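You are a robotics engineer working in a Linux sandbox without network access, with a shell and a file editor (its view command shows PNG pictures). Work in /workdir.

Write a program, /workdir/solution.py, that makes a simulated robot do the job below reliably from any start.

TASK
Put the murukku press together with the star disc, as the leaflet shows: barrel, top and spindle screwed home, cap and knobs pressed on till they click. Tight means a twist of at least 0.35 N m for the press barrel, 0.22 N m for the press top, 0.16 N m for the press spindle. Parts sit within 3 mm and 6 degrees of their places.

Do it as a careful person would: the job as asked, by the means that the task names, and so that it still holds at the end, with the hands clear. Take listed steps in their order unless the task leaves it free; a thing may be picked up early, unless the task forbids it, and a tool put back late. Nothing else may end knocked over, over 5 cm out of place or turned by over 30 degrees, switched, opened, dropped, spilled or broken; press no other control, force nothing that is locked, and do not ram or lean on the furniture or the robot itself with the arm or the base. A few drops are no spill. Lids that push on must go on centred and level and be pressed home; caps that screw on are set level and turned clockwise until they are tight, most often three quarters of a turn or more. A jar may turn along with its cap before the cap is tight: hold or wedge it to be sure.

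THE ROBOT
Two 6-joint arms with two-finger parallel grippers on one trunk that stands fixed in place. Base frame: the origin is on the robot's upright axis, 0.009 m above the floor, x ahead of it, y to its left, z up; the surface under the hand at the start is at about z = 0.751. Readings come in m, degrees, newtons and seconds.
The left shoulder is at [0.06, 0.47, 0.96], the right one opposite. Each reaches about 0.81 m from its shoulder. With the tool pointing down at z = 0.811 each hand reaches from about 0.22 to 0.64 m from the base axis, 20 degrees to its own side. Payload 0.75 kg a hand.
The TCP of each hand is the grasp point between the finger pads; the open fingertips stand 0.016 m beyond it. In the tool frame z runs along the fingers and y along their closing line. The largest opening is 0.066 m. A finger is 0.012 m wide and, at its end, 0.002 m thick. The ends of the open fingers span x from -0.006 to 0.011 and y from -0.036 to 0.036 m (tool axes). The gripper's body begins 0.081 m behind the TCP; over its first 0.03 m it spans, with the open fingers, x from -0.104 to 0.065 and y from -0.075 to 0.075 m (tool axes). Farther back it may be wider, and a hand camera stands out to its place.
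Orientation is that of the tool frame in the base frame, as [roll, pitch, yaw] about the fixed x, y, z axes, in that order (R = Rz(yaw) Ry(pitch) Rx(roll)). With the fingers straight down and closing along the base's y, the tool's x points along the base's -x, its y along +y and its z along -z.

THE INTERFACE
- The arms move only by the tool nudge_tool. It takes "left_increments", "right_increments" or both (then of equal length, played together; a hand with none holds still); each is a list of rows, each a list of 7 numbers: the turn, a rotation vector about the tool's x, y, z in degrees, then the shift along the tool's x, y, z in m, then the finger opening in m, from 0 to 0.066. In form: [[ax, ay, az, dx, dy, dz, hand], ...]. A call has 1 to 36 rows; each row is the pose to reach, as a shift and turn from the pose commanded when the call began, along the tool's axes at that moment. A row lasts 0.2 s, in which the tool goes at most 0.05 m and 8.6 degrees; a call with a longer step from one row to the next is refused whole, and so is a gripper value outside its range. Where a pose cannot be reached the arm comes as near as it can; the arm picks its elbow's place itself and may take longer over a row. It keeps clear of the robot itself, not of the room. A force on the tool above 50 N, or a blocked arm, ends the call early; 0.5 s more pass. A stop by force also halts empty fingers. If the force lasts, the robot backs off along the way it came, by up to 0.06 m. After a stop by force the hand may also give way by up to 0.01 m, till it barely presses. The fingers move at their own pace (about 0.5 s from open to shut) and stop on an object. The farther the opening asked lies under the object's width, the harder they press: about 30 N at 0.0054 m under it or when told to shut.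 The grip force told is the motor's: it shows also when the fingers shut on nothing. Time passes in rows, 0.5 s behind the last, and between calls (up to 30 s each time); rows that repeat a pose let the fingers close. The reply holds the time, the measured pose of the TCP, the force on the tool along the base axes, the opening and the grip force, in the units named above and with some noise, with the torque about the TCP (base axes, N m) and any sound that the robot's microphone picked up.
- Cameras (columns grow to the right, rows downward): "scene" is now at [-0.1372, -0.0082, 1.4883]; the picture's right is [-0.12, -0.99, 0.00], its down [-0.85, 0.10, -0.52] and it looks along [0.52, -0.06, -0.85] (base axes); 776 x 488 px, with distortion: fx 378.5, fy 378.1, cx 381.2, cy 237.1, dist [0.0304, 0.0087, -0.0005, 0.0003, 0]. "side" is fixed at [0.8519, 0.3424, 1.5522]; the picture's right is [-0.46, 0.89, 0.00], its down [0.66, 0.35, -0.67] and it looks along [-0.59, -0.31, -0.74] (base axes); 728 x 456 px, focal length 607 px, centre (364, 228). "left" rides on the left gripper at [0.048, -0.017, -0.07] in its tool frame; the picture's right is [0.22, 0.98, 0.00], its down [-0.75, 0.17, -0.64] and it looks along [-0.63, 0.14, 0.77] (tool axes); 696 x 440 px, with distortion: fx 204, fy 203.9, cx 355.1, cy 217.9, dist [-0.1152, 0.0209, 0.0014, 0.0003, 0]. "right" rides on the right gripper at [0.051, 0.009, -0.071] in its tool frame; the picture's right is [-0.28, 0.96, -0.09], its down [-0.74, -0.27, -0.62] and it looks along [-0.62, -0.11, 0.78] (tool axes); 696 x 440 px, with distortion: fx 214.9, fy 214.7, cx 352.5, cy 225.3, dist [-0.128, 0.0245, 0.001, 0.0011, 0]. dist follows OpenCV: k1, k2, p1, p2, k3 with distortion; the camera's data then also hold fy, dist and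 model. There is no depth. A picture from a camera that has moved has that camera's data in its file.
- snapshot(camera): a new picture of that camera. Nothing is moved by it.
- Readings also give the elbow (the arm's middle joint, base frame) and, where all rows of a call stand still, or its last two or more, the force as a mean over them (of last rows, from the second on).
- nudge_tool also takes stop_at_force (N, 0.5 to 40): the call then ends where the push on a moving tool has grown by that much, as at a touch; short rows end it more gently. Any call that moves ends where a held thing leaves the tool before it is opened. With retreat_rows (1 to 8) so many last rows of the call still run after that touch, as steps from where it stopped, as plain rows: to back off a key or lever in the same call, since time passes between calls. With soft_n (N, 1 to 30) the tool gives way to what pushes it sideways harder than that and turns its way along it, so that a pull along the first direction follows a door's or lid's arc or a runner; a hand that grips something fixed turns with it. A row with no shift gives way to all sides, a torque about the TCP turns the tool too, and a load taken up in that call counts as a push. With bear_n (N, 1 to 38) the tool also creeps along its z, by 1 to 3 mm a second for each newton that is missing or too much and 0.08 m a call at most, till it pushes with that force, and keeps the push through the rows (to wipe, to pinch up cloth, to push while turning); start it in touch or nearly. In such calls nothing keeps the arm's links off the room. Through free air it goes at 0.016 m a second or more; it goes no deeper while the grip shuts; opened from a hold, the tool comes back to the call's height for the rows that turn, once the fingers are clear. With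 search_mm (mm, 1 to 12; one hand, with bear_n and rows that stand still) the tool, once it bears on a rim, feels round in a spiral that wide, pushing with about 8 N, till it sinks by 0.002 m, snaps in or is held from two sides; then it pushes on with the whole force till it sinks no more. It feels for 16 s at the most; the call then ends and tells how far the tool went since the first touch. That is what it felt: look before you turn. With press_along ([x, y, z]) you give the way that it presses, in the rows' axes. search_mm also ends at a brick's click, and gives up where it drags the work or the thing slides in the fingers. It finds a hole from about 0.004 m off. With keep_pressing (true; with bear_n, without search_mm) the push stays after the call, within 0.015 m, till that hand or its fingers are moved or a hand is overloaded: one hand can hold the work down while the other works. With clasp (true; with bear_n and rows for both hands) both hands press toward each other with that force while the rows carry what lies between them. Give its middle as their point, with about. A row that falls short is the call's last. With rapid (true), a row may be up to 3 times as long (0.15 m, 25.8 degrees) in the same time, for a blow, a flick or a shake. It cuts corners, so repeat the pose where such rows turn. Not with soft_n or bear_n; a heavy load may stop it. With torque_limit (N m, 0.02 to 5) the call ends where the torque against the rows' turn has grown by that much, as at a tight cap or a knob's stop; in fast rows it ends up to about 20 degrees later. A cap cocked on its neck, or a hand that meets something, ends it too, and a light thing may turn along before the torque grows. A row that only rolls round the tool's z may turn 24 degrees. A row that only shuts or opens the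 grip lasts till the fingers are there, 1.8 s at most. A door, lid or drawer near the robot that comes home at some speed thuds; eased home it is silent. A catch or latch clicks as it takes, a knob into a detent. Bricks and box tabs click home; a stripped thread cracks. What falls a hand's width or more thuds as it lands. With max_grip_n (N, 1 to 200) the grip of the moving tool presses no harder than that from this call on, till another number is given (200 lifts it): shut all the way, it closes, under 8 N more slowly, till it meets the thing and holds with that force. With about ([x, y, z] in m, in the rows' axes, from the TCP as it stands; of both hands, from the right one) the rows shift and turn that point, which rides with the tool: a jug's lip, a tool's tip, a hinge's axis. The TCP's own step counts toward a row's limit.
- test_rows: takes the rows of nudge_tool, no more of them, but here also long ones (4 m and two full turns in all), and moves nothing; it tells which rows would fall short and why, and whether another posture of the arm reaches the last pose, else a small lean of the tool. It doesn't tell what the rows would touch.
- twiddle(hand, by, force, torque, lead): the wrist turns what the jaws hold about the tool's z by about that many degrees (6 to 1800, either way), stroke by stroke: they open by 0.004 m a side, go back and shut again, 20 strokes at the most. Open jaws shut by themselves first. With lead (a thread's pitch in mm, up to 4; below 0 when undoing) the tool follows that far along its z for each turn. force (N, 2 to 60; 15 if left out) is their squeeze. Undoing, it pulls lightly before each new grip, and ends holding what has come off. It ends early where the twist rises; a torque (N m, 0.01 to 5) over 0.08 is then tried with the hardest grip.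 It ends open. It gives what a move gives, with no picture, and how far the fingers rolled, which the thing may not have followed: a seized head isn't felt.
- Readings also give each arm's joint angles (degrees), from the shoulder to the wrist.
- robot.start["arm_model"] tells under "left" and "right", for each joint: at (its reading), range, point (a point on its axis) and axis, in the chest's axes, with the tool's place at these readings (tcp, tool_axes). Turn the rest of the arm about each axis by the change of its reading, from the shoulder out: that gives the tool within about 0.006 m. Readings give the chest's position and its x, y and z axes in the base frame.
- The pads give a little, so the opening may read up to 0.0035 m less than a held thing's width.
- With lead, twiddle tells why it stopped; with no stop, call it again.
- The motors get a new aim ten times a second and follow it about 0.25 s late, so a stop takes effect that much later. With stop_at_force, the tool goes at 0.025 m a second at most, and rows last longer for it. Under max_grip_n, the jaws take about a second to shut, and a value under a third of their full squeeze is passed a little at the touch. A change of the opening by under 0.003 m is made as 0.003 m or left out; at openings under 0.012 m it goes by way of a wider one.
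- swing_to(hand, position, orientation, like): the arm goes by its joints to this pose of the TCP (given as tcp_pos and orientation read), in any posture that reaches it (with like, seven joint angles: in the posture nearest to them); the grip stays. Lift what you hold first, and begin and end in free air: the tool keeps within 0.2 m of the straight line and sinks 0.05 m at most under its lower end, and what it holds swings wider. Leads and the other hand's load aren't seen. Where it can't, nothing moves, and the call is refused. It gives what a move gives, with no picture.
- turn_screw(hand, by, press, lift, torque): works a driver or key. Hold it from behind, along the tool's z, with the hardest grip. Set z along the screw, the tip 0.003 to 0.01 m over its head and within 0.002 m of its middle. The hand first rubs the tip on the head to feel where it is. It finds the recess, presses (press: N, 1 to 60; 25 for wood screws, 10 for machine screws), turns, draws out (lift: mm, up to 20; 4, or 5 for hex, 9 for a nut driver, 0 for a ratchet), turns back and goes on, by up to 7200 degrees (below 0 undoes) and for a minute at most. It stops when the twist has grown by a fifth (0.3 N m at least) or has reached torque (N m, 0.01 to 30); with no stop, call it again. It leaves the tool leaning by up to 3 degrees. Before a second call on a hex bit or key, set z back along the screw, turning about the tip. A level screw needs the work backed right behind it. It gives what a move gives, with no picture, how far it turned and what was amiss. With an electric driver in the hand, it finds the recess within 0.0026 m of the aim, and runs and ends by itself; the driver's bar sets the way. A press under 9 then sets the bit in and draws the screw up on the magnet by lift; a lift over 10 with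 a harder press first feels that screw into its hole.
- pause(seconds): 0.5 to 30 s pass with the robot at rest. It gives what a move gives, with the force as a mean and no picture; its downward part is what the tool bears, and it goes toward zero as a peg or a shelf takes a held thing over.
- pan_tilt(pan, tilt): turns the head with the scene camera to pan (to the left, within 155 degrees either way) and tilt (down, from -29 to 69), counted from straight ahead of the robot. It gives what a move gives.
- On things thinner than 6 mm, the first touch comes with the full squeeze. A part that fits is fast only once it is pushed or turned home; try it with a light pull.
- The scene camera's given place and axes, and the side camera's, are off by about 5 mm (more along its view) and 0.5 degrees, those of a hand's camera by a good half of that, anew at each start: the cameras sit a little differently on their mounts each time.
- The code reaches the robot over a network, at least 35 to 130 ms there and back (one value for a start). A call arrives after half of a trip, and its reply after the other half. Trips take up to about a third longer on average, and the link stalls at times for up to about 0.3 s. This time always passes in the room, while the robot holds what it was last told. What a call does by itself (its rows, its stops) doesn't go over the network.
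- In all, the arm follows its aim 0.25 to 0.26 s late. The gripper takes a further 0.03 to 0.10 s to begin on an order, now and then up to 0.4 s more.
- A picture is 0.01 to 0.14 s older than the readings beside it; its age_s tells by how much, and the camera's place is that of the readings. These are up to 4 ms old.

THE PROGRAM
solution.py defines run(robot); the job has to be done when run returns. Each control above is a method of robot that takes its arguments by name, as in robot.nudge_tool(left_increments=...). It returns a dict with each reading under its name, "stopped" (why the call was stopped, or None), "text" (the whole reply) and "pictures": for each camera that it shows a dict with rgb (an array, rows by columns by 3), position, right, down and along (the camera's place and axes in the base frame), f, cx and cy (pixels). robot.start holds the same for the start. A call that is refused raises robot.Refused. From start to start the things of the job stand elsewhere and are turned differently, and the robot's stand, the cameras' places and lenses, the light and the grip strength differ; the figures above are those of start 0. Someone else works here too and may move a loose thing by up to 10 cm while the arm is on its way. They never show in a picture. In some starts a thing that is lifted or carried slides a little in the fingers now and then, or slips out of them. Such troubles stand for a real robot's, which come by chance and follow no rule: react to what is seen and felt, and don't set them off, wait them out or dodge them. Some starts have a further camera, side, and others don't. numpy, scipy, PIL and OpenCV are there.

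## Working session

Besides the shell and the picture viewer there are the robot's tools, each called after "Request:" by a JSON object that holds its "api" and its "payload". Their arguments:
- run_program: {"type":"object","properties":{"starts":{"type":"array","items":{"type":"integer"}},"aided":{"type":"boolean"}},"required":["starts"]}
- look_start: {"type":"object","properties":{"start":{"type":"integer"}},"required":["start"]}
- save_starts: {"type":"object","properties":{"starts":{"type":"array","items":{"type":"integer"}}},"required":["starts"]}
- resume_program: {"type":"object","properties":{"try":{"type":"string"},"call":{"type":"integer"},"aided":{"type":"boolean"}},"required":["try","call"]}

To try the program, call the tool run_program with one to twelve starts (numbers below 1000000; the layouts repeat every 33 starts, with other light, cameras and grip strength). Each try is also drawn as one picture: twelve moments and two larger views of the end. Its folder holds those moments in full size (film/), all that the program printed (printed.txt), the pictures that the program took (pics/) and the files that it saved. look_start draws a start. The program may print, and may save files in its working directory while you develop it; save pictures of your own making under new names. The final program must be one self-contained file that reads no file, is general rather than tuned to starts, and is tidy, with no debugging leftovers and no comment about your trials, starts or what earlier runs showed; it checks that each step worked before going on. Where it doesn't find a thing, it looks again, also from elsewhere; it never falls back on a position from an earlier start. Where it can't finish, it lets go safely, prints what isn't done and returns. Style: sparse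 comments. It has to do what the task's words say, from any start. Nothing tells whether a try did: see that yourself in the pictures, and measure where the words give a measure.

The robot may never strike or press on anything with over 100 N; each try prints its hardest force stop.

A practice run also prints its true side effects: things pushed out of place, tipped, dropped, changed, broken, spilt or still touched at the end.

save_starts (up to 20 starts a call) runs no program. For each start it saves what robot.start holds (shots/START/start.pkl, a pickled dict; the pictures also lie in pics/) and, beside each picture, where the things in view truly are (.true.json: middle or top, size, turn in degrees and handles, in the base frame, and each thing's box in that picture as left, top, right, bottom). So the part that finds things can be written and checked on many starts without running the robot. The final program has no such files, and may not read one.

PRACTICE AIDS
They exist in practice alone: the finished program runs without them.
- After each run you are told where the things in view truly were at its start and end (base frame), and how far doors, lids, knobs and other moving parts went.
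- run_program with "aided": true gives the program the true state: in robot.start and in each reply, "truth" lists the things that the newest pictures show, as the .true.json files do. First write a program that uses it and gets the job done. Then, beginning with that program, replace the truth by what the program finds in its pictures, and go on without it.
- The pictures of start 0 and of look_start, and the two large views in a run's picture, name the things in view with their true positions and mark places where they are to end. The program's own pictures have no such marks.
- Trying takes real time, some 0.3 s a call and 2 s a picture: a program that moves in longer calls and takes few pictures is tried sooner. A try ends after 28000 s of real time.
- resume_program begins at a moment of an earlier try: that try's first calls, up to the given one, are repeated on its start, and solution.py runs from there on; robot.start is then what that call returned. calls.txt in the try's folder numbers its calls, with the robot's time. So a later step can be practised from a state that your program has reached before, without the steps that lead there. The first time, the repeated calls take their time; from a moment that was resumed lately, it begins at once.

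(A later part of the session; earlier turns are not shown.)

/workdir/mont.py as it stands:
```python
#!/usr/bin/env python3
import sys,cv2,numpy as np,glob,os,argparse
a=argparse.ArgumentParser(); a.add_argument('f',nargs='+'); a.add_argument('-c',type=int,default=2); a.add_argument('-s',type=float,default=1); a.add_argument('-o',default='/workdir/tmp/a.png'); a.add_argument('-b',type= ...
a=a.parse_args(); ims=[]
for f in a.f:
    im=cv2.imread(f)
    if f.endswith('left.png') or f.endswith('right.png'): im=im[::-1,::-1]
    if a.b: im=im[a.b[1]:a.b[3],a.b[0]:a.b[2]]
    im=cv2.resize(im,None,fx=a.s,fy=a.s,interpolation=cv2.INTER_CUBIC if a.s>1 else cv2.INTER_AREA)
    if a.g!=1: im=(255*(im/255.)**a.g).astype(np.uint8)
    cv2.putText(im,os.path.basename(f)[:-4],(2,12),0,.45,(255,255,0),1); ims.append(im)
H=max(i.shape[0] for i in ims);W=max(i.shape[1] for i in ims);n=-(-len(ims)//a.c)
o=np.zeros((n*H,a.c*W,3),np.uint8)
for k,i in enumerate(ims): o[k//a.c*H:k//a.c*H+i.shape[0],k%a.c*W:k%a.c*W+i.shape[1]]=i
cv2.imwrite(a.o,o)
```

```bash
cd /workdir && cat runs/014*/out.txt | tr -s ' ' | sed -z 's/\n (barrel/ (b/g; s/ tilt 0//g' | cut -c1-220; python mont.py $(ls runs/014*/pics/*_right.png | tail -1) $(ls runs/014*/pics/*_side.png | tail -1) -g .8
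```

```text
helper 2.81 28 [ 30. 30. 30. 120.] 0.393
q [41.78 41.62 84.14 36.21 37.4 54.22]
helper 0 [ 0.01 0. 0.11 -0.04 -0.06 0.04] [-1. -0.8 1.1 -0.21 0.23 0.24]
helper 5 [ 0.16 -0.06 -0.03 -0.33 -0.53 0.63] [0.2 2.6 6.5 0.02 0.07 0.11]
helper 10 [-0.06 -0.49 0.07 -0.89 -1.43 1.73] [5.8 7.6 8. 0.04 0.11 0.12]
helper 15 [-0. -0.83 -0.02 -1.31 -2.01 2.3 ] [ 3.3 10.3 13.8 0.21 -0.14 -0.06]
helper 20 [-0.22 -1.47 0.18 -1.93 -2.8 3.32] [ 4.1 11.6 20. 0.37 -0.24 -0.05]
helper 25 [-0.32 -1.91 0.17 -2.45 -3.39 3.96] [ 6.9 15.4 27.2 0.32 -0.01 0.14] (b 430 33 869 yaw -92) (stand 430 33 804 yaw -80)
grip 0.0472 33
stopped in row 25 (left hand): the torque grew by the amount asked; the commanded pose is now the measured one [ 0.62 0.22 0.85 -0.36 0.06 -47. ] [ 1.3 -0.1 3.6 -0.11 0.44 -0.57] (b 430 33 869 yaw -137) (stand 430 33 804
1 [ 0.05 0.09 0.05 -0.27 -0.02 -1.15] [-0.4 0.2 -0.1 0.07 -0.06 0.27] (b 430 33 869 yaw -138) (stand 430 33 804 yaw -80)
2 [-0.16 0.29 0.15 -0.47 -0.21 -3.33] [-3.8 3. -0.7 -0.06 -0.2 0.42] (b 430 33 869 yaw -140) (stand 430 33 804 yaw -80)
3 [-0.51 0.15 0.17 -0.45 -0.35 -5.05] [-4. 3.6 0. -0.15 -0.07 0.63] (b 430 33 869 yaw -142) (stand 430 33 804 yaw -80)
4 [-0.77 0.19 0.29 -0.1 -0.37 -6.87] [-5.1 4.8 0. -0.07 -0.1 0.82] (b 429 33 869 yaw -143) (stand 430 33 804 yaw -80)
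5 [-0.49 0.16 0.23 0.03 -0.21 -9.19] [ 2.1 -1.7 0.9 0.11 0.28 0.88] (b 429 33 869 yaw -145) (stand 430 33 804 yaw -80)
6 [ -0.55 0.11 0.16 -0.22 -0.26 -10.44] [-5.2 3.4 1. -0.18 -0.16 1.07] (b 429 32 869 yaw -146) (stand 430 33 804 yaw -80)
7 [ -1.79 -0.63 0.42 -0.24 -0.51 -13.37] [-6.4 5.3 -0.2 -0.17 -0.06 0.85] (b 428 32 869 yaw -149) (stand 428 32 804 yaw -83)
8 [ -2.75 -1.16 0.51 0.11 -0.37 -15.27] [-5.3 3.1 -1.4 -0.03 0.11 0.79] (b 427 31 869 yaw -151) (stand 427 31 804 yaw -84)
9 [ -3.64 -2.19 0.4 -0.04 -0.42 -17.4 ] [-7. 3.9 -0.8 -0.05 0.1 0.83] (b 426 30 869 yaw -153) (stand 426 30 804 yaw -86)
10 [ -5.69 -3.09 0.16 -0.05 -0.43 -19.9 ] [-7.9 3.8 0.2 -0.16 0.11 0.73] (b 424 29 869 yaw -155) (stand 425 29 804 yaw -89)
11 [ -6.98 -3.86 0.25 -0.1 -0.44 -22.01] [-8.8 3.7 0.3 -0.06 0.15 0.69] (b 423 29 869 yaw -157) (stand 423 29 804 yaw -91)
12 [ -8.78 -4.89 0.41 -0.01 -0.43 -24.59] [-10.1 3.9 0.3 -0.13 0.25 0.52] (b 421 28 869 yaw -160) (stand 421 28 804 yaw -93)
13 [-10.87 -6.22 0.17 0.25 -0.35 -27.16] [-13.6 5.7 -0.3 -0.18 0.11 0.66] (b 419 27 869 yaw -163) (stand 419 27 804 yaw -96)
[-10.86 -6.02 0.09 0.33 -0.4 -27.17] [-3.8 4. -1.7 -0.21 -0.11 0.08] (b 419 27 869 yaw -163) (stand 419 27 804 yaw -96) (b 419 27 869 yaw -163) (stand 419 27 804 yaw -96)
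MARK tight 37
```

View /workdir/tmp/a.png

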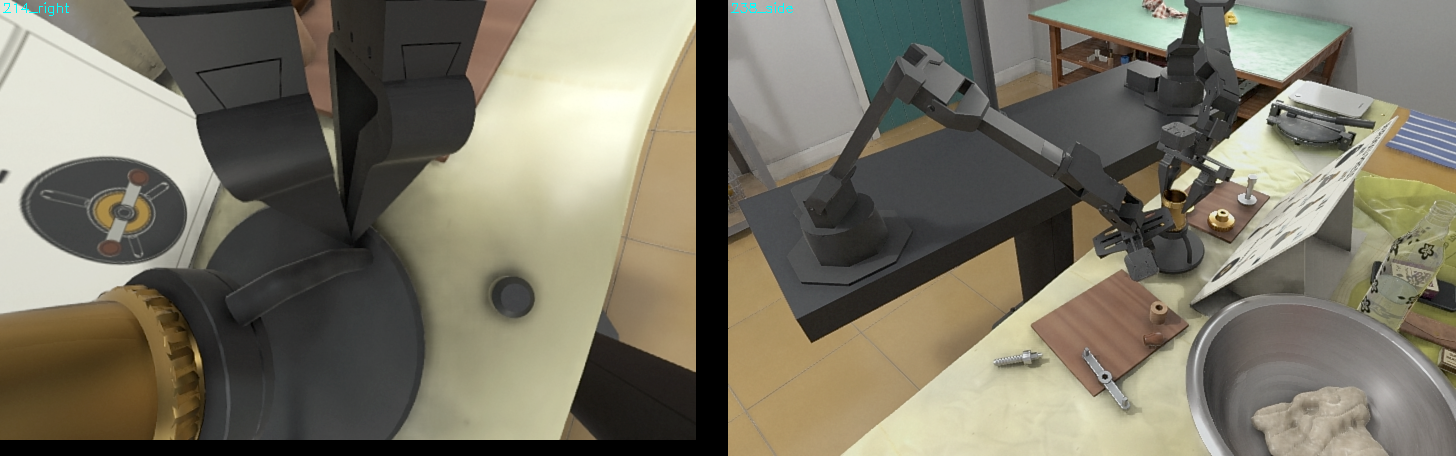

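```bash
cd /workdir && ls . src dev tmp runs && wc -l src/* dev/* && cat src/10_geom.py src/15_hand.py src/20_view.py
```

```text
.:
__pycache__
dev
exp_base.py
kin.py
lib.py
mk.sh
mont.py
off.py
pics
plot.py
runs
sfm.py
shots
solution.py
src
start0
tmp

dev:
aid.py
e1.py
e2.py
e3.py
e4.py
e5.py
rec.py

runs:
002_start0
003_start0
003_start1
004_start0
005_start0
005_start1
005_start2
006_start0
006_start1
006_start2
007_start0
008_start0
009_start0
010_start0
010_start2
011_start2
012_start2
013_start2
014_start2

src:
10_geom.py
15_hand.py
20_view.py
25_shapes.py
26_parts.py
30_calib.py
40_arm.py
45_bench.py

tmp:
D.npy
a.png
b.png
cal.pkl
f1.py
f2.py
fit.py
fr.py
init0.pkl
init1.pkl
init2.pkl
ld6.py
m0.png
m1.png
m2.png
m3.png
mkinit.py
resume.pkl
shape.py
shape2.py
t1.py
t2.py
t3.py
t4.py
t5.py
t6.py
t6b.py
t7.py
t8.py
tab.py
things.pkl
  180 src/10_geom.py
   22 src/15_hand.py
  130 src/20_view.py
  170 src/25_shapes.py
   23 src/26_parts.py
  138 src/30_calib.py
  140 src/40_arm.py
   86 src/45_bench.py
   89 dev/aid.py
   25 dev/e1.py
   28 dev/e2.py
   23 dev/e3.py
    6 dev/e4.py
   15 dev/e5.py
   18 dev/rec.py
 1093 total
"""Puts the murukku press together with two soft arms, by eye and by touch."""
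from copy import copy
from functools import cached_property

import cv2
import numpy as np
from scipy import ndimage, sparse
from scipy.sparse.csgraph import connected_components
from scipy.spatial import ConvexHull, cKDTree
from scipy.spatial.transform import Rotation

MM, DEG = 1e-3, np.pi / 180
X, Y, Z = np.eye(3)
DOWN = np.diag([-1.0, 1.0, -1.0])
WIDE = 0.066
ROUGH_TABLE = 0.758


class Trouble(Exception):
    """A step did not work; it may be tried again."""


# ---------------------------------------------------------------- geometry

def norm(v):
    return np.linalg.norm(v, axis=-1)


def unit(v):
    return v / np.maximum(norm(v), 1e-12)[..., None]


def wrap(angle, period=2 * np.pi):
    return (angle + period / 2) % period - period / 2


def turn(vector):
    return Rotation.from_rotvec(vector).as_matrix()


def turn_of(matrix):
    return Rotation.from_matrix(matrix).as_rotvec()


def about(axis, angle):
    """Rotation matrices about coordinate axis 0, 1 or 2."""
    angle = np.asarray(angle, float)
    i, j = (axis + 1) % 3, (axis + 2) % 3
    m = np.zeros(angle.shape + (3, 3))
    m[..., axis, axis] = 1
    m[..., i, i] = m[..., j, j] = np.cos(angle)
    m[..., j, i] = np.sin(angle)
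    m[..., i, j] = -m[..., j, i]
    return m


def skew(v):
    return np.cross(np.eye(3), v[..., None, :])


def pose(p=(0, 0, 0), r=np.eye(3)):
    p = np.asarray(p, float)
    t = np.zeros(np.broadcast_shapes(p.shape[:-1], r.shape[:-2]) + (4, 4))
    t[..., :3, :3], t[..., :3, 3], t[..., 3, 3] = r, p, 1
    return t


def pos(t):
    return t[..., :3, 3]


def rot(t):
    return t[..., :3, :3]


def axis_of(t):
    return t[..., :3, 2]


def inverse(t):
    return np.linalg.inv(t)


def apply(t, points):
    """Points (n, 3) under one pose or a stack of poses."""
    return points @ np.swapaxes(rot(t), -1, -2) + (pos(t)[..., None, :] if np.ndim(points) > 1 else pos(t))


def shifted(t, by):
    return pose(pos(t) + by, rot(t))


def nudged(t, step):
    return pose(pos(t) + step[:3], turn(step[3:]) @ rot(t))


def step_between(a, b):
    return np.r_[pos(b) - pos(a), turn_of(rot(b) @ rot(a).T)]


def grid(*axes):
    return np.stack(np.meshgrid(*axes, indexing='ij'), -1).reshape(-1, len(axes))


class Chain:
    """An arm's kinematics, as it is read and as it truly is."""
    # joint zeros, base shift, camera shift, camera tilt
    SPREAD = np.r_[np.array([0.6, 0.4, 0.6, 3, 3, 3]) * DEG, [6 * MM] * 3, [5 * MM] * 3, [0.3 * DEG] * 2]

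    def __init__(self, start, name):
        model = start['arm_model'][name]
        points = np.array(model['point'])
        upper = points[3] - points[1]
        self.name = name
        self.side = 1 if name == 'left' else -1
        self.signs = np.array([-self.side, 1, 1, -self.side, 1, -self.side])
        self.shoulder = points[1] + start['chest position']
        self.upper, self.fore = norm(upper), norm(points[5] - points[3])
        self.hand = norm(model['tcp'] - points[5])
        ahead = about(2, -self.side * model['at'][0] * DEG) @ X
        self.crook = np.arctan2(upper @ ahead, upper[2]) - model['at'][1] * DEG
        self.limits = np.delete(model['range'], 2, 0) * DEG
        self.errors = np.zeros(len(self.SPREAD))
        self.tcp = np.zeros(3)

    def links(self, q):
        """Elbow, wrist and tool pose of the faultless arm."""
        base = about(2, q[..., 0])
        fore = base @ about(1, q[..., 1] + q[..., 2])
        r = fore @ about(2, q[..., 3]) @ about(1, q[..., 4]) @ about(2, q[..., 5])
        elbow = self.shoulder + self.upper * (base @ about(1, q[..., 1] + self.crook))[..., 2]
        wrist = elbow + self.fore * fore[..., 2]
        return elbow, wrist, pose(wrist + self.hand * r[..., 2], r)

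    def nominal(self, q):
        return self.links(q)[2]

    def flange(self, q, errors):
        return shifted(self.nominal(q + errors[:6]), errors[6:9])

    def tool(self, q):
        return self.flange(q, self.errors) @ pose(self.tcp)

    def camera(self, q, read, errors):
        mount = inverse(self.nominal(q)) @ read
        return self.flange(q, errors) @ nudged(mount, np.r_[errors[9:], 0])

    def jacobian(self, q):
        t = self.tool(q + np.vstack([np.zeros(6), 1e-5 * np.eye(6)]))
        return np.array([step_between(t[0], b) for b in t[1:]]).T / 1e-5

    def solve(self, t, wrist=None):
        """Joint readings that put the true tool at these poses, with the wrist bent to the given side or the easier."""
        w = pos(t) - rot(t) @ (self.tcp + self.hand * Z) - self.errors[6:9] - self.shoulder
        a, b = self.upper, self.fore
        bend = np.arccos(np.clip((norm(w) ** 2 - a * a - b * b) / (2 * a * b), -1, 1))
        heading = np.arctan2(w[..., 1], w[..., 0])
        lift = np.arctan2(norm(w[..., :2]), w[..., 2]) - np.arctan2(b * np.sin(bend), a + b * np.cos(bend))
        m = np.swapaxes(about(2, heading) @ about(1, lift + bend), -1, -2) @ rot(t)
        down, up = (np.stack([heading, lift - self.crook, bend + self.crook,
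                              np.arctan2(s * m[..., 1, 2], s * m[..., 0, 2]), s * np.arccos(np.clip(m[..., 2, 2], -1, 1)),
                              np.arctan2(s * m[..., 2, 1], -s * m[..., 2, 0])], -1) - self.errors[:6] for s in (1, -1))
        if wrist is None:
            wrist = norm(up[..., 3::2] * [1.3, 1]) - norm(down[..., 3::2] * [1.3, 1])
        return np.where(np.asarray(wrist)[..., None] >= 0, down, up)

    def slack(self, q):
        """How far the joints are from their stops, a straight elbow and a straight wrist."""
        stops = np.minimum(q - self.limits[:, 0], self.limits[:, 1] - q) - abs(self.errors[:6])
        return np.min([stops.min(-1) - 3 * DEG, q[..., 2] - self.crook - 16 * DEG, abs(q[..., 4]) - 12 * DEG], 0)

    def joints(self, reply):
        """The joint readings, made finer with the tool's reading."""
        q = np.delete(reply[self.name + '_joint angles'], 2) * self.signs * DEG
        read = pose(reply[self.name + '_tcp_pos'],
                    Rotation.from_euler('xyz', reply[self.name + '_orientation'], degrees=True).as_matrix())
        t = self.nominal(q + np.vstack([np.zeros(6), 1e-5 * np.eye(6)]))
        weight = np.r_[[15.0] * 3, [1.0] * 3]
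        j = np.array([step_between(t[0], b) * weight for b in t[1:]]).T / 1e-5
        return q + np.linalg.solve(j.T @ j + np.eye(6), j.T @ (step_between(t[0], read) * weight))


def lattice(x, y, z, radius):
    """Balls (x, y, z, radius) that fill a box given by its spans in mm."""
    centres = grid(*[np.linspace(a + 0.7 * radius, b - 0.7 * radius, max(round((b - a) / radius / 1.2), 1))
                     for a, b in (x, y, z)])
    return np.c_[centres, np.full(len(centres), radius)] * MM


# A shut finger's corners at its tip, knuckle and root, in the tool frame.
FINGER = np.array([[(-2.3, 0, 16), (8, 0, 16), (8, 2, 16), (-2.3, 2, 16)],
                   [(-27, 7, -54), (26, 7, -47), (24, 28.5, -47), (-25, 23, -54)],
                   [(-20, 7, -84), (20, 7, -84), (20, 28, -84), (-20, 28, -84)]]) * MM
GRIPPER = np.vstack([lattice((-33, 33), (-76, 76), (-118, -81), 16), lattice((-113, -30), (-23, 23), (-140, -93), 17),
                     lattice((-32, 32), (-32, 32), (-230, -118), 30), lattice((36, 64), (-30, 30), (-84, -58), 17)])


def hand_balls(opening):
    rims = np.concatenate([FINGER, (FINGER + np.roll(FINGER, 1, 1)) / 2], 1)
    finger = np.vstack([rims[0] + share * (rims[1] - rims[0]) for share in np.linspace(0, 1, 9) ** 1.5])
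    finger = np.pad(finger + opening / 2 * Y, ((0, 0), (0, 1)))
    return np.vstack([finger, finger * [1, -1, 1, 1], GRIPPER])


# ---------------------------------------------------------------- pictures

def sample(image, pixels, mode=cv2.INTER_LINEAR):
    """The image at pixels (..., 2); zero outside it."""
    flat = np.asarray(pixels, np.float32).reshape(-1, 2)
    padded = np.zeros((len(flat) // 1024 + 1, 1024, 2), np.float32)
    padded.reshape(-1, 2)[:len(flat)] = flat
    out = cv2.remap(image, padded, None, mode)
    return out.reshape((-1,) + image.shape[2:])[:len(flat)].reshape(pixels.shape[:-1] + image.shape[2:])


class View:
    """A picture with its camera."""

    def __init__(self, picture, chain=None, q=None, opening=None):
        self.rgb = np.ascontiguousarray(picture['rgb'], np.uint8)
        self.focal = np.array([picture['f'], picture.get('fy', picture['f'])], float)
        self.centre = np.array([picture['cx'], picture['cy']], float) - 0.5
        self.dist = np.array(picture.get('dist', np.zeros(5)), float)
        axes = np.array([picture['right'], picture['down'], picture['along']], float).T
        self.read = self.pose = pose(picture['position'], Rotation.from_matrix(axes).as_matrix())
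        self.chain, self.q, self.opening = chain, q, opening
        self.free = np.ones(self.rgb.shape[:2], np.uint8)
        if chain:
            self.pose = chain.camera(q, self.read, chain.errors)
            self.mask_fingers()

    def mask_fingers(self):
        corners = FINGER.reshape(-1, 3) + self.opening / 2 * Y
        h, w = self.free.shape
        rays = self.rays(grid(np.arange(1.5, h, 4), np.arange(1.5, w, 4))[:, ::-1])
        for side in (1, -1):
            cone = ConvexHull(np.vstack([apply(self.chain.tool(self.q), corners * [1, side, 1]) - pos(self.pose), 0 * X]))
            outside = (rays @ cone.equations[abs(cone.equations[:, 3]) < 1e-9, :3].T).max(1)
            self.free &= cv2.resize(outside.reshape(-1, (w + 2) // 4), (w, h)) > 0.014

    def relative(self, frame):
        view = copy(self)
        view.pose = inverse(frame) @ self.pose
        return view

    def project(self, points):
        c = (points - pos(self.pose)) @ rot(self.pose)
        depth = np.maximum(c[..., 2], 1e-3)
        x, y = c[..., 0] / depth, c[..., 1] / depth
        k1, k2, p1, p2, k3 = self.dist
        r = x * x + y * y
        gain = 1 + r * (k1 + r * (k2 + r * k3))
        u = np.stack([x * gain + 2 * p1 * x * y + p2 * (r + 2 * x * x),
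                      y * gain + 2 * p2 * x * y + p1 * (r + 2 * y * y)], -1) * self.focal + self.centre
        return np.where(((depth < 0.004) | (r > 9))[..., None], -1e4, u)

    def rays(self, pixels):
        flat = ((np.asarray(pixels, float) - self.centre) / self.focal).reshape(-1, 1, 2)
        xy = cv2.undistortPointsIter(flat, np.eye(3), self.dist, None, None, (3, 30, 1e-6))[:, 0]
        return (unit(np.c_[xy, np.ones(len(xy))]) @ rot(self.pose).T).reshape(np.shape(pixels)[:-1] + (3,))

    def shows(self, points):
        return sample(self.free, self.project(points), cv2.INTER_NEAREST) > 0

    def scale_at(self, point):
        """Metres to a pixel."""
        return norm(point - pos(self.pose)) / self.focal[0]

    def normals(self, points, tangents):
        """The pixels of edge points, and the edges' normals there."""
        pixels = self.project(points)
        along = unit(self.project(points + 1e-4 * tangents) - pixels)
        return pixels, along[..., ::-1] * [1, -1]

    @cached_property
    def tone(self):
        return cv2.GaussianBlur(np.log(self.rgb.astype(np.float32) + 40), (0, 0), 0.5)

    @cached_property
    def grain(self):
        """Edge direction as a doubled angle, of length near 1 on a clear edge."""
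        gx, gy = (cv2.Sobel(self.tone, -1, *d) / 8 for d in ((1, 0), (0, 1)))
        xx, xy, yy = ((a * b).mean(2) for a, b in ((gx, gx), (gx, gy), (gy, gy)))
        level = 0.5 * (xx + yy) + 0.5 * cv2.dilate(xx + yy, np.ones((3, 3))) + 0.015 ** 2
        return np.dstack([xx - yy, 2 * xy]) / level[..., None]

    def edge_match(self, points, tangents):
        pixels, n = self.normals(points, tangents)
        grain = sample(self.grain, pixels)
        return grain[..., 0] * (n[..., 0] ** 2 - n[..., 1] ** 2) + grain[..., 1] * 2 * n[..., 0] * n[..., 1]

    def nearest_edges(self, pixels, normals, reach):
        """How far along each normal the likeliest edge lies, and how clear it is."""
        offsets = np.arange(-np.ceil(2 * reach + 2), np.ceil(2 * reach + 2) + 0.1, 0.5)
        line = pixels[:, None] + offsets[:, None] * normals[:, None]
        aside = normals[:, None, ::-1] * [1, -1]
        tone = sum(sample(self.tone, line + k * aside, cv2.INTER_CUBIC) for k in (-1, 0, 1)) / 3
        light = np.exp(tone)
        slope = np.sqrt(((light[:, 2:] - light[:, :-2]) ** 2).mean(2))
        before, here, after = slope[:, :-2], slope[:, 1:-1], slope[:, 2:]
        peak = (here >= before) & (here > after) & (sample(self.free, line[:, 2:-2], cv2.INTER_NEAREST) > 0)
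        where = offsets[2:-2] + 0.25 * (after - before) / np.maximum(2 * here - before - after, 1e-6) * peak
        contrast = here / light[:, 2:-2].mean(2)
        clear = peak * contrast ** 2 / (contrast ** 2 + 0.02 ** 2)
        best = np.arange(len(pixels)), np.argmax(clear * contrast ** 0.3 * np.exp(-0.5 * (where / reach) ** 2), 1)
        return where[best], clear[best]


def fit_edges(edges, x, spread, reaches):
    """Moves parameters x till a model's edges lie on the pictures'. Returns them and their covariance.

    edges(x) yields (view, place, tangents), where place(x) gives the edge points."""
    centre, spread = np.array(x, float), np.asarray(spread, float)
    x, cover = centre.copy(), np.diag(spread ** 2)
    for reach in reaches:
        rows, misses, weights = [np.zeros((0, len(x)))], [[]], [[]]
        for view, place, tangents in edges(x):
            if len(tangents):
                pixels, normals = view.normals(place(x), tangents)
                miss, weight = view.nearest_edges(pixels, normals, reach)
                moved = view.project(np.array([place(x + d) for d in np.diag(spread * 1e-3)]))
                rows.append(((moved - pixels) * normals).sum(2).T * 1e3)
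                misses.append(miss)
                weights.append(weight)
        rows, misses, weights = np.vstack(rows), np.concatenate(misses), np.concatenate(weights)
        step = np.zeros(len(x))
        for width in (1.0, 0.6, 0.4, 0.4):
            w = weights / (1 + ((misses - rows @ step) / max(reach * width, 0.6)) ** 2) ** 2
            inv = np.linalg.inv((rows.T * w) @ rows + np.eye(len(x)))
            step = inv @ ((rows.T * w) @ misses - (x - centre) / spread)
        x, cover = x + step * spread, inv * np.outer(spread, spread)
    return x, cover
```

```bash
cd /workdir && cat src/25_shapes.py src/26_parts.py src/30_calib.py
```

```text
# ---------------------------------------------------------------- shapes

class Lathe:
    """A profile (radius, height; mm, anticlockwise) turned about z, drawn out along x by stretch and set at x."""
    CELL, BORDER = 0.25 * MM, 30 * MM

    def __init__(self, profile, stretch=0, x=0):
        self.profile, self.stretch, self.x = np.array(profile, float) * MM, stretch * MM, x * MM

    @cached_property
    def field(self):
        size = ((self.profile.max(0) + [self.BORDER, 2 * self.BORDER]) / self.CELL).astype(int)
        solid = np.zeros(size[::-1], np.uint8)
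        cv2.fillPoly(solid, [np.int32((self.profile + [0, self.BORDER]) / self.CELL * 16)], 1, shift=4)
        outside, inside = ndimage.distance_transform_edt(1 - solid), ndimage.distance_transform_edt(solid)
        return np.float32((outside - inside + solid) * self.CELL)

    def distance(self, p):
        r = np.hypot(np.maximum(abs(p[..., 0] - self.x) - self.stretch, 0), p[..., 1])
        cell = np.stack([r, p[..., 2] + self.BORDER], -1) / self.CELL
        within = np.clip(cell, 0, np.array(self.field.shape[::-1]) - 1.01)
        return sample(self.field, within) + norm(cell - within) * self.CELL

    def edges(self, eye, spacing):
        """Points and tangents of the creases and outlines that face the eye, and the profile index of each."""
        eye = eye - self.x * X
        ahead = np.roll(self.profile, -1, 0) - self.profile
        normal = unit(ahead[:, ::-1] * [1, -1])
        earlier = np.roll(normal, 1, 0)
        radius = self.profile[:, 0]
        counts = np.ceil((2 * np.pi * radius + 4 * self.stretch) / spacing * (radius > 0)).astype(int)
        k = np.repeat(np.arange(len(radius)), counts)
        r, share = radius[k], np.concatenate([(np.arange(n) + 0.5) / n for n in counts if n])
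        half, run = np.where(share < 0.5, 1, -1), share % 0.5 * (2 * np.pi * r + 4 * self.stretch)
        angle = np.minimum(run / r, np.pi)
        out = half[:, None] * np.c_[np.sin(angle), -np.cos(angle), 0 * r]
        points = r[:, None] * out + np.c_[half * (self.stretch - run + angle * r), 0 * r, self.profile[k, 1]]
        sight = unit(eye - points)
        sight = np.c_[(sight * out).sum(1), sight[:, 2]]
        a, b = (sight * normal[k]).sum(1), (sight * earlier[k]).sum(1)
        convex = (earlier[:, 0] * normal[:, 1] > earlier[:, 1] * normal[:, 0])[k]
        sharp = ((normal * earlier).sum(1) < 0.65)[k]
        keep = (a * b < 0) & convex | (a > 0) & (b > 0) & sharp
        found = [(points[keep], np.cross(Z, out[keep]), k[keep].astype(float))]

        counts = np.round(norm(ahead) / spacing * (radius > 0)).astype(int)
        k = np.repeat(np.arange(len(radius)), counts)
        share = np.concatenate([(np.arange(n) + 0.5) / max(n, 1) for n in counts])
        r, z = (self.profile[k] + share[:, None] * ahead[k]).T
        with np.errstate(all='ignore'):
            swing = np.arccos((r + (z - eye[2]) * normal[k, 1] / normal[k, 0]) / norm(eye[:2]))
        keep = np.isfinite(swing) & (normal[k, 0] > 0)
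        for side in (1, -1):
            angle = np.arctan2(eye[1], eye[0]) + side * swing[keep]
            out = np.c_[np.cos(angle), np.sin(angle), 0 * angle]
            points = r[keep, None] * out + np.c_[np.sign(out[:, 0]) * self.stretch, 0 * angle, z[keep]]
            found.append((points, unit(ahead[k[keep], :1] * out + ahead[k[keep], 1:] * Z), (k + share)[keep]))
        points, tangents, index = (np.concatenate(column) for column in zip(*found))
        return points + self.x * X, tangents, index


class Slab:
    """A board, by its sides in mm."""

    def __init__(self, *sides):
        self.half = np.array(sides) * MM / 2
        self.profile, self.stretch = np.array([[norm(self.half[:2]), 2 * self.half[2]]]), 0

    def distance(self, p):
        beyond = abs(p - self.half * Z) - self.half
        return norm(np.maximum(beyond, 0)) + np.minimum(beyond.max(-1), 0)

    def edges(self, eye, spacing):
        corners = np.array([[1, 1, 2], [-1, 1, 2], [-1, -1, 2], [1, -1, 2]]) * self.half
        sides = np.roll(corners, -1, 0) - corners
        share = np.linspace(0.04, 0.96, int(2 * self.half[0] / spacing))[:, None, None]
        return (corners + share * sides).reshape(-1, 3), np.tile(unit(sides), (len(share), 1))


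class Thing:
    """A part where it is believed to be."""

    def __init__(self, kind, at, scale=1.0):
        self.kind, self.at, self.scale = kind, at, scale
        self.lathes = SHAPES[kind]

    def moved(self, at):
        return Thing(self.kind, at, self.scale)

    @property
    def height(self):
        return self.scale * max(lathe.profile[:, 1].max() for lathe in self.lathes)

    @property
    def radius(self):
        return self.scale * max(lathe.profile[:, 0].max() + lathe.stretch for lathe in self.lathes)

    @property
    def extent(self):
        return np.hypot(self.radius, self.height / 2)

    @property
    def middle(self):
        return apply(self.at, self.height / 2 * Z)

    def point(self, z, x=0):
        """A point of the part, given in mm of its drawing."""
        return apply(self.at, np.array([x, 0, z]) * MM * self.scale)

    def distance(self, points):
        local = (points - pos(self.at)) @ rot(self.at) / self.scale
        return self.scale * np.min([lathe.distance(local) for lathe in self.lathes], 0)

    def hides(self, points, eye):
        way = unit(eye - points)
        nearest = ((self.middle - points) * way).sum(1)
        test = (norm(points + nearest[:, None] * way - self.middle) < self.extent) & (nearest > -self.extent)
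        first = np.maximum(nearest[test] - self.extent, 0.8 * MM)[:, None]
        lengths = first + (nearest[test, None] + self.extent - first) * np.linspace(0, 1, 36) ** 1.4
        hidden = np.zeros(len(points), bool)
        hidden[test] = (self.distance(points[test, None] + lengths[..., None] * way[test, None]) < -0.25 * MM).any(1)
        return hidden

    def edges(self, view, pixels_apart=2.0, others=()):
        """The edge points and tangents that a view should show."""
        eye = pos(view.pose)
        local_eye = (eye - pos(self.at)) @ rot(self.at) / self.scale
        spacing = max(pixels_apart * view.scale_at(self.middle), self.extent / 30)
        found = [lathe.edges(local_eye, spacing) for lathe in self.lathes]
        points = apply(self.at, self.scale * np.vstack([f[0] for f in found]))
        tangents = np.vstack([f[1] for f in found]) @ rot(self.at).T
        for thing in (self, *others):
            seen = ~thing.hides(points, eye)
            points, tangents = points[seen], tangents[seen]
        return points, tangents

    def skin(self):
        """Points on the surface."""
        rings = [about(2, np.arange(10) * 36 * DEG)[:, None] @ np.insert(lathe.profile, 1, 0, 1)[..., None]
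                 for lathe in self.lathes]
        points = [ring.reshape(-1, 3) + (lathe.x + lathe.stretch * np.sign(ring.reshape(-1, 3))) * X
                  for ring, lathe in zip(rings, self.lathes)]
        return apply(self.at, self.scale * np.vstack(points))

    def match(self, view, others=()):
        """How well a view's edges bear the thing out (0 to 1), and on how many points."""
        points, tangents = self.edges(view, others=others)
        seen = view.shows(points)
        if seen.sum() < 6:
            return 0.0, 0
        return view.edge_match(points[seen], tangents[seen]).mean(), seen.sum()

    def fitted(self, views, shift, tilt, reaches=(3, 1.5, 1), others=(), growth=1e-6):
        """The thing moved onto its edges in the views; shift, tilt and growth tell how far it may be off."""
        middle = self.middle

        def placed(x):
            r = turn(x[3:6])
            return Thing(self.kind, pose(middle + x[:3] + (1 + x[6]) * r @ (pos(self.at) - middle), r @ rot(self.at)),
                         self.scale * (1 + x[6]))

        def edges(x):
            for view in views:
                points, tangents = placed(x).edges(view, others=others)
                local = (points - middle - x[:3]) @ turn(x[3:6]) / (1 + x[6])
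                yield view, lambda y, local=local: middle + y[:3] + (1 + y[6]) * local @ turn(y[3:6]).T, tangents

        return placed(fit_edges(edges, np.zeros(7), np.r_[shift * np.ones(3), tilt * np.ones(3), growth], reaches)[0])


SHAPES = {
    'stand': [Lathe([(0, 0), (70, 0), (74.8, 3), (74.8, 11), (71.5, 14.2), (0, 14.2)]),
              Lathe([(18.3, 59.3), (33.8, 59.3), (33.8, 76), (25.5, 76), (25.5, 64.6), (18.3, 64.6)])],
    'disc': [Lathe([(0, 0), (23.5, 0), (23.9, 2.5), (0, 2.5)])],
    'barrel': [Lathe([(22, 0), (24.5, 0), (24.5, 11.6), (27.8, 11.6), (27.8, 17), (25, 17), (25, 75), (22, 75)])],
    'piston': [Lathe([(0, 0), (20, 0), (21.2, 1), (21.2, 8.3), (7, 8.3), (7, 57.3), (10, 57.3), (10, 72.2), (0, 72.2)])],
    'top': [Lathe([(25.7, 0), (28.8, 0), (28.8, 14.5), (26.9, 16), (13, 16), (13, 31.3), (12.1, 32), (6.1, 32),
                   (6.1, 12.3), (25.7, 12.3)])],
    'spindle': [Lathe([(0, 0), (4, 0), (5.4, 1.5), (5.4, 49.2), (11, 49.2), (11, 61), (5.4, 61), (5.4, 72.7),
                       (3.2, 72.7), (3.2, 79.7), (2, 81), (0, 81)])],
    'handle': [Lathe([(5.4, 0), (10.9, 0), (10.9, 12), (5.4, 12)]),
               Lathe([(0, 0.6), (6.8, 0.6), (6.8, 8), (0, 8)], stretch=54),
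               Lathe([(0, 8), (3.4, 8), (3.4, 23), (2.6, 24), (0, 24)], x=53.1),
               Lathe([(0, 8), (3.4, 8), (3.4, 23), (2.6, 24), (0, 24)], x=-53.1)],
    'cap': [Lathe([(4, 0), (8.8, 0), (8.8, 9), (6.1, 11.8), (0, 11.8), (0, 9), (4, 9)])],
    'knob': [Lathe([(4.3, 0), (8.5, 0), (8.8, 6.3), (11, 15.5), (11.4, 21.2), (11, 26.2), (7.8, 30.8), (0, 30.8),
                    (0, 17), (4.3, 17)])],
    'holder': [Lathe([(6.7, 0), (14.8, 0), (14.8, 30), (6.7, 30)])],
    'board': [Slab(220, 180, 8)],
    'tray': [Slab(233, 189, 8)],
}


# ---------------------------------------------------------------- self-calibration

CARD_WIDTH, CARD_HEIGHT, CARD_LEAN = 0.42, 0.297, 0.52


def card_pose(x, y, yaw, z):
    """The leaflet's frame: origin amid its lower edge, x to the right, y up the page."""
    return pose(np.stack(np.broadcast_arrays(x, y, z), -1), about(2, yaw - 90 * DEG) @ about(0, 90 * DEG - CARD_LEAN))


def card_rim(inset):
    u = np.linspace(-1, 1, 14) * (CARD_WIDTH / 2 - 0.01)
    v = np.linspace(0.01, CARD_HEIGHT - 0.01, 12)
    return np.vstack([grid(u, [inset, CARD_HEIGHT - inset], [0]),
                      grid([inset - CARD_WIDTH / 2, CARD_WIDTH / 2 - inset], v, [0])])


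def find_card(view):
    """The leaflet's pose, and by how much its margin is whiter than what lies round it."""
    white = view.rgb.min(2).astype(np.float32)
    face = grid(np.linspace(-0.19, 0.19, 7), np.linspace(0.02, 0.27, 5), [0])
    tries = grid(np.arange(0.36, 0.8, 0.012), np.arange(-0.4, 0.5, 0.012), np.arange(-24, 25, 3) * DEG)
    for step in (0.012, 0.005, 0.002):
        t = card_pose(*tries.T, ROUGH_TABLE)
        inner, outer, paper = (sample(white, view.project(apply(t, p)))
                               for p in (card_rim(max(step, 0.004)), card_rim(-max(step, 0.004)), face))
        contrast = np.clip(inner - outer, -30, 50).mean(1)
        best = np.argmax(contrast + 0.2 * paper.mean(1))
        tries = tries[best] + grid(*[np.arange(-4, 5)] * 3) * [0.4 * step, 0.4 * step, 2 * step]
    return t[best], contrast[best]


def plane_features(view, plane, size, pitch):
    """SIFT features of a view that is laid flat onto a plane: their places in it and their descriptors."""
    w, h = (int(s / pitch) for s in size)
    cells = grid(np.arange(h), np.arange(w), [0])[:, [1, 0, 2]] * pitch
    pixels = view.project(apply(plane, cells)).reshape(h, w, 2)
    flat = sample(cv2.cvtColor(view.rgb, cv2.COLOR_RGB2GRAY), pixels, cv2.INTER_CUBIC)
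    mask = cv2.erode(sample(view.free, pixels, cv2.INTER_NEAREST), np.ones((9, 9)))
    keys, codes = cv2.SIFT_create(900, contrastThreshold=0.02).detectAndCompute(flat, mask)
    small = [i for i, k in enumerate(keys) if k.size < 14]
    if len(small) < 8:
        return np.zeros((0, 2)), None
    return (np.array([keys[i].pt for i in small]) - 0.25) * pitch, codes[small]


def match_features(first, second, tolerance):
    (p, d), (q, e) = first, second
    if d is None or e is None:
        return np.zeros((0, 2), int)
    cost = (d * d).sum(1)[:, None] + (e * e).sum(1) - 2 * d @ e.T
    cost[(abs(p[:, :1] - q[:, 0]) > 0.07) | (abs(p[:, 1:] - q[:, 1]) > 0.07)] = 4e5
    best, mate = np.partition(cost, 1, axis=1), cost.argmin(1)
    mutual = cost.argmin(0)[mate] == np.arange(len(p))
    good = np.flatnonzero(mutual & (best[:, 0] < np.minimum(0.55 * best[:, 1], 6e4)))
    if len(good) >= 8:
        _, inliers = cv2.findHomography(p[good] / MM, q[mate[good]] / MM, cv2.RANSAC, tolerance / MM)
        good = good[inliers.ravel() > 0]
    return np.c_[good, mate[good]] if len(good) >= 8 else np.zeros((0, 2), int)


def plane_tracks(views, plane, size, pitch, tolerance):
    """Points near a plane that three or more views show: (view, point, ray in the camera) and the points."""
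    features = [plane_features(v, plane, size, pitch) for v in views]
    first = np.cumsum([0] + [len(f[0]) for f in features])
    pairs = np.vstack([match_features(features[i], features[j], tolerance) + first[[i, j]]
                       for i in range(len(views)) for j in range(i)])
    graph = sparse.coo_matrix((np.ones(len(pairs)), pairs.T), shape=(first[-1],) * 2)
    label = connected_components(graph, directed=False)[1]
    keep = np.bincount(label)[label] >= 3
    seen_by = np.repeat(np.arange(len(views)), np.diff(first))[keep]
    spots = apply(plane, np.pad(np.vstack([f[0] for f in features])[keep], ((0, 0), (0, 1))))
    _, one, point = np.unique(label[keep], return_index=True, return_inverse=True)
    cameras = np.array([v.pose for v in views])[seen_by]
    return seen_by, point, unit(np.einsum('nji,nj->ni', rot(cameras), spots - pos(cameras))), spots[one]


def blocks(values, first_column, width):
    """A sparse matrix with one block (rows, columns) a sighting, starting at the given columns."""
    n, rows, columns = values.shape
    index = np.broadcast_to(first_column[:, None, None] + np.arange(columns), values.shape)
    return sparse.csr_matrix((values.ravel(), index.ravel(), np.arange(n * rows + 1) * columns), (n * rows, width))


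def adjust(views, chains, seen_by, point, rays, points):
    """Bundle adjustment of both arms' errors and the head camera's. Returns the points and how often each fits."""
    n = len(Chain.SPREAD)
    spread = np.r_[Chain.SPREAD, Chain.SPREAD, [6 * MM] * 3, [0.5 * DEG] * 3,
                   np.tile([0.12 * MM] * 3 + [0.03 * DEG] * 3, len(views))]
    x, first_guess = np.zeros(len(spread)), points

    def place(view, errors):
        t = view.chain.camera(view.q, view.read, errors[:n]) if view.chain else nudged(view.read, errors[:6])
        return nudged(t, errors[-6:])

    owned = [np.r_[chains.index(v.chain) * n + np.arange(n) if v.chain else 2 * n + np.arange(6),
                   2 * n + 6 * (i + 1) + np.arange(6)] for i, v in enumerate(views)]
    for scale in np.maximum(0.05 * 0.6 ** np.arange(16), 0.0012):
        cameras = np.array([place(v, x[own]) for v, own in zip(views, owned)])
        moves = np.zeros((len(views), 6, len(x)))
        for v, own, t, move in zip(views, owned, cameras, moves):
            move[:, own] = np.array([step_between(t, place(v, x[own] + d)) for d in 1e-5 * np.eye(len(own))]).T / 1e-5
        moves = moves.reshape(-1, len(x))
        sight = points[point] - pos(cameras)[seen_by]
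        seen, expected = np.einsum('nij,nj->ni', rot(cameras)[seen_by], rays), unit(sight)
        miss = expected - seen
        weight = 1 / np.sqrt(1 + (norm(miss) / scale) ** 2)[:, None, None] / 0.0015
        across = (np.eye(3) - expected[:, :, None] * expected[:, None]) / norm(sight)[:, None, None]
        jc = blocks(np.concatenate([-across, skew(seen)], 2) * weight, 6 * seen_by, 6 * len(views))
        jp = blocks(across * weight, 3 * point, points.size)
        residual = (miss * weight[:, 0]).ravel()
        hp = (jp.T @ jp + 10 * sparse.identity(points.size)).tobsr((3, 3))
        hp.data = np.linalg.inv(hp.data)
        mixed = jc.T @ jp
        gp = -jp.T @ residual - 10 * (points - first_guess).ravel()
        reduced = moves.T @ (jc.T @ jc - mixed @ hp @ mixed.T).toarray() @ moves + np.diag(spread ** -2)
        dx = np.linalg.solve(reduced, moves.T @ (-jc.T @ residual - mixed @ (hp @ gp)) - x / spread ** 2)
        x = x + dx
        points = points + (hp @ (gp - mixed.T @ (moves @ dx))).reshape(-1, 3)
    for i, chain in enumerate(chains):
        chain.errors = x[i * n:(i + 1) * n]
    for v, own in zip(views, owned):
        v.pose = place(v, x[own])
    return points, norm(miss) < 0.003


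def calibrate(views, chains, card):
    """Finds the arms' errors from the print on the leaflet and the marks on the table."""
    on_card = plane_tracks(views, card @ pose([-0.24, -0.02, 0]), (0.48, 0.34), 1.0 * MM, 1.5 * MM)
    on_table = plane_tracks(views, pose([pos(card)[0] - 0.28, -0.62, ROUGH_TABLE + 0.005]), (0.54, 1.2), 1.3 * MM, 3 * MM)
    count = len(on_card[3])
    on_table[1][:] += count
    seen_by, point, rays, points = (np.concatenate(both) for both in zip(on_card, on_table))
    points, fits = adjust(views, chains, seen_by, point, rays, points)
    sure = np.bincount(point[fits], minlength=len(points)) >= 4
    return points[:count][sure[:count]], points[count:][sure[count:]], np.bincount(seen_by[fits], minlength=len(views))
```

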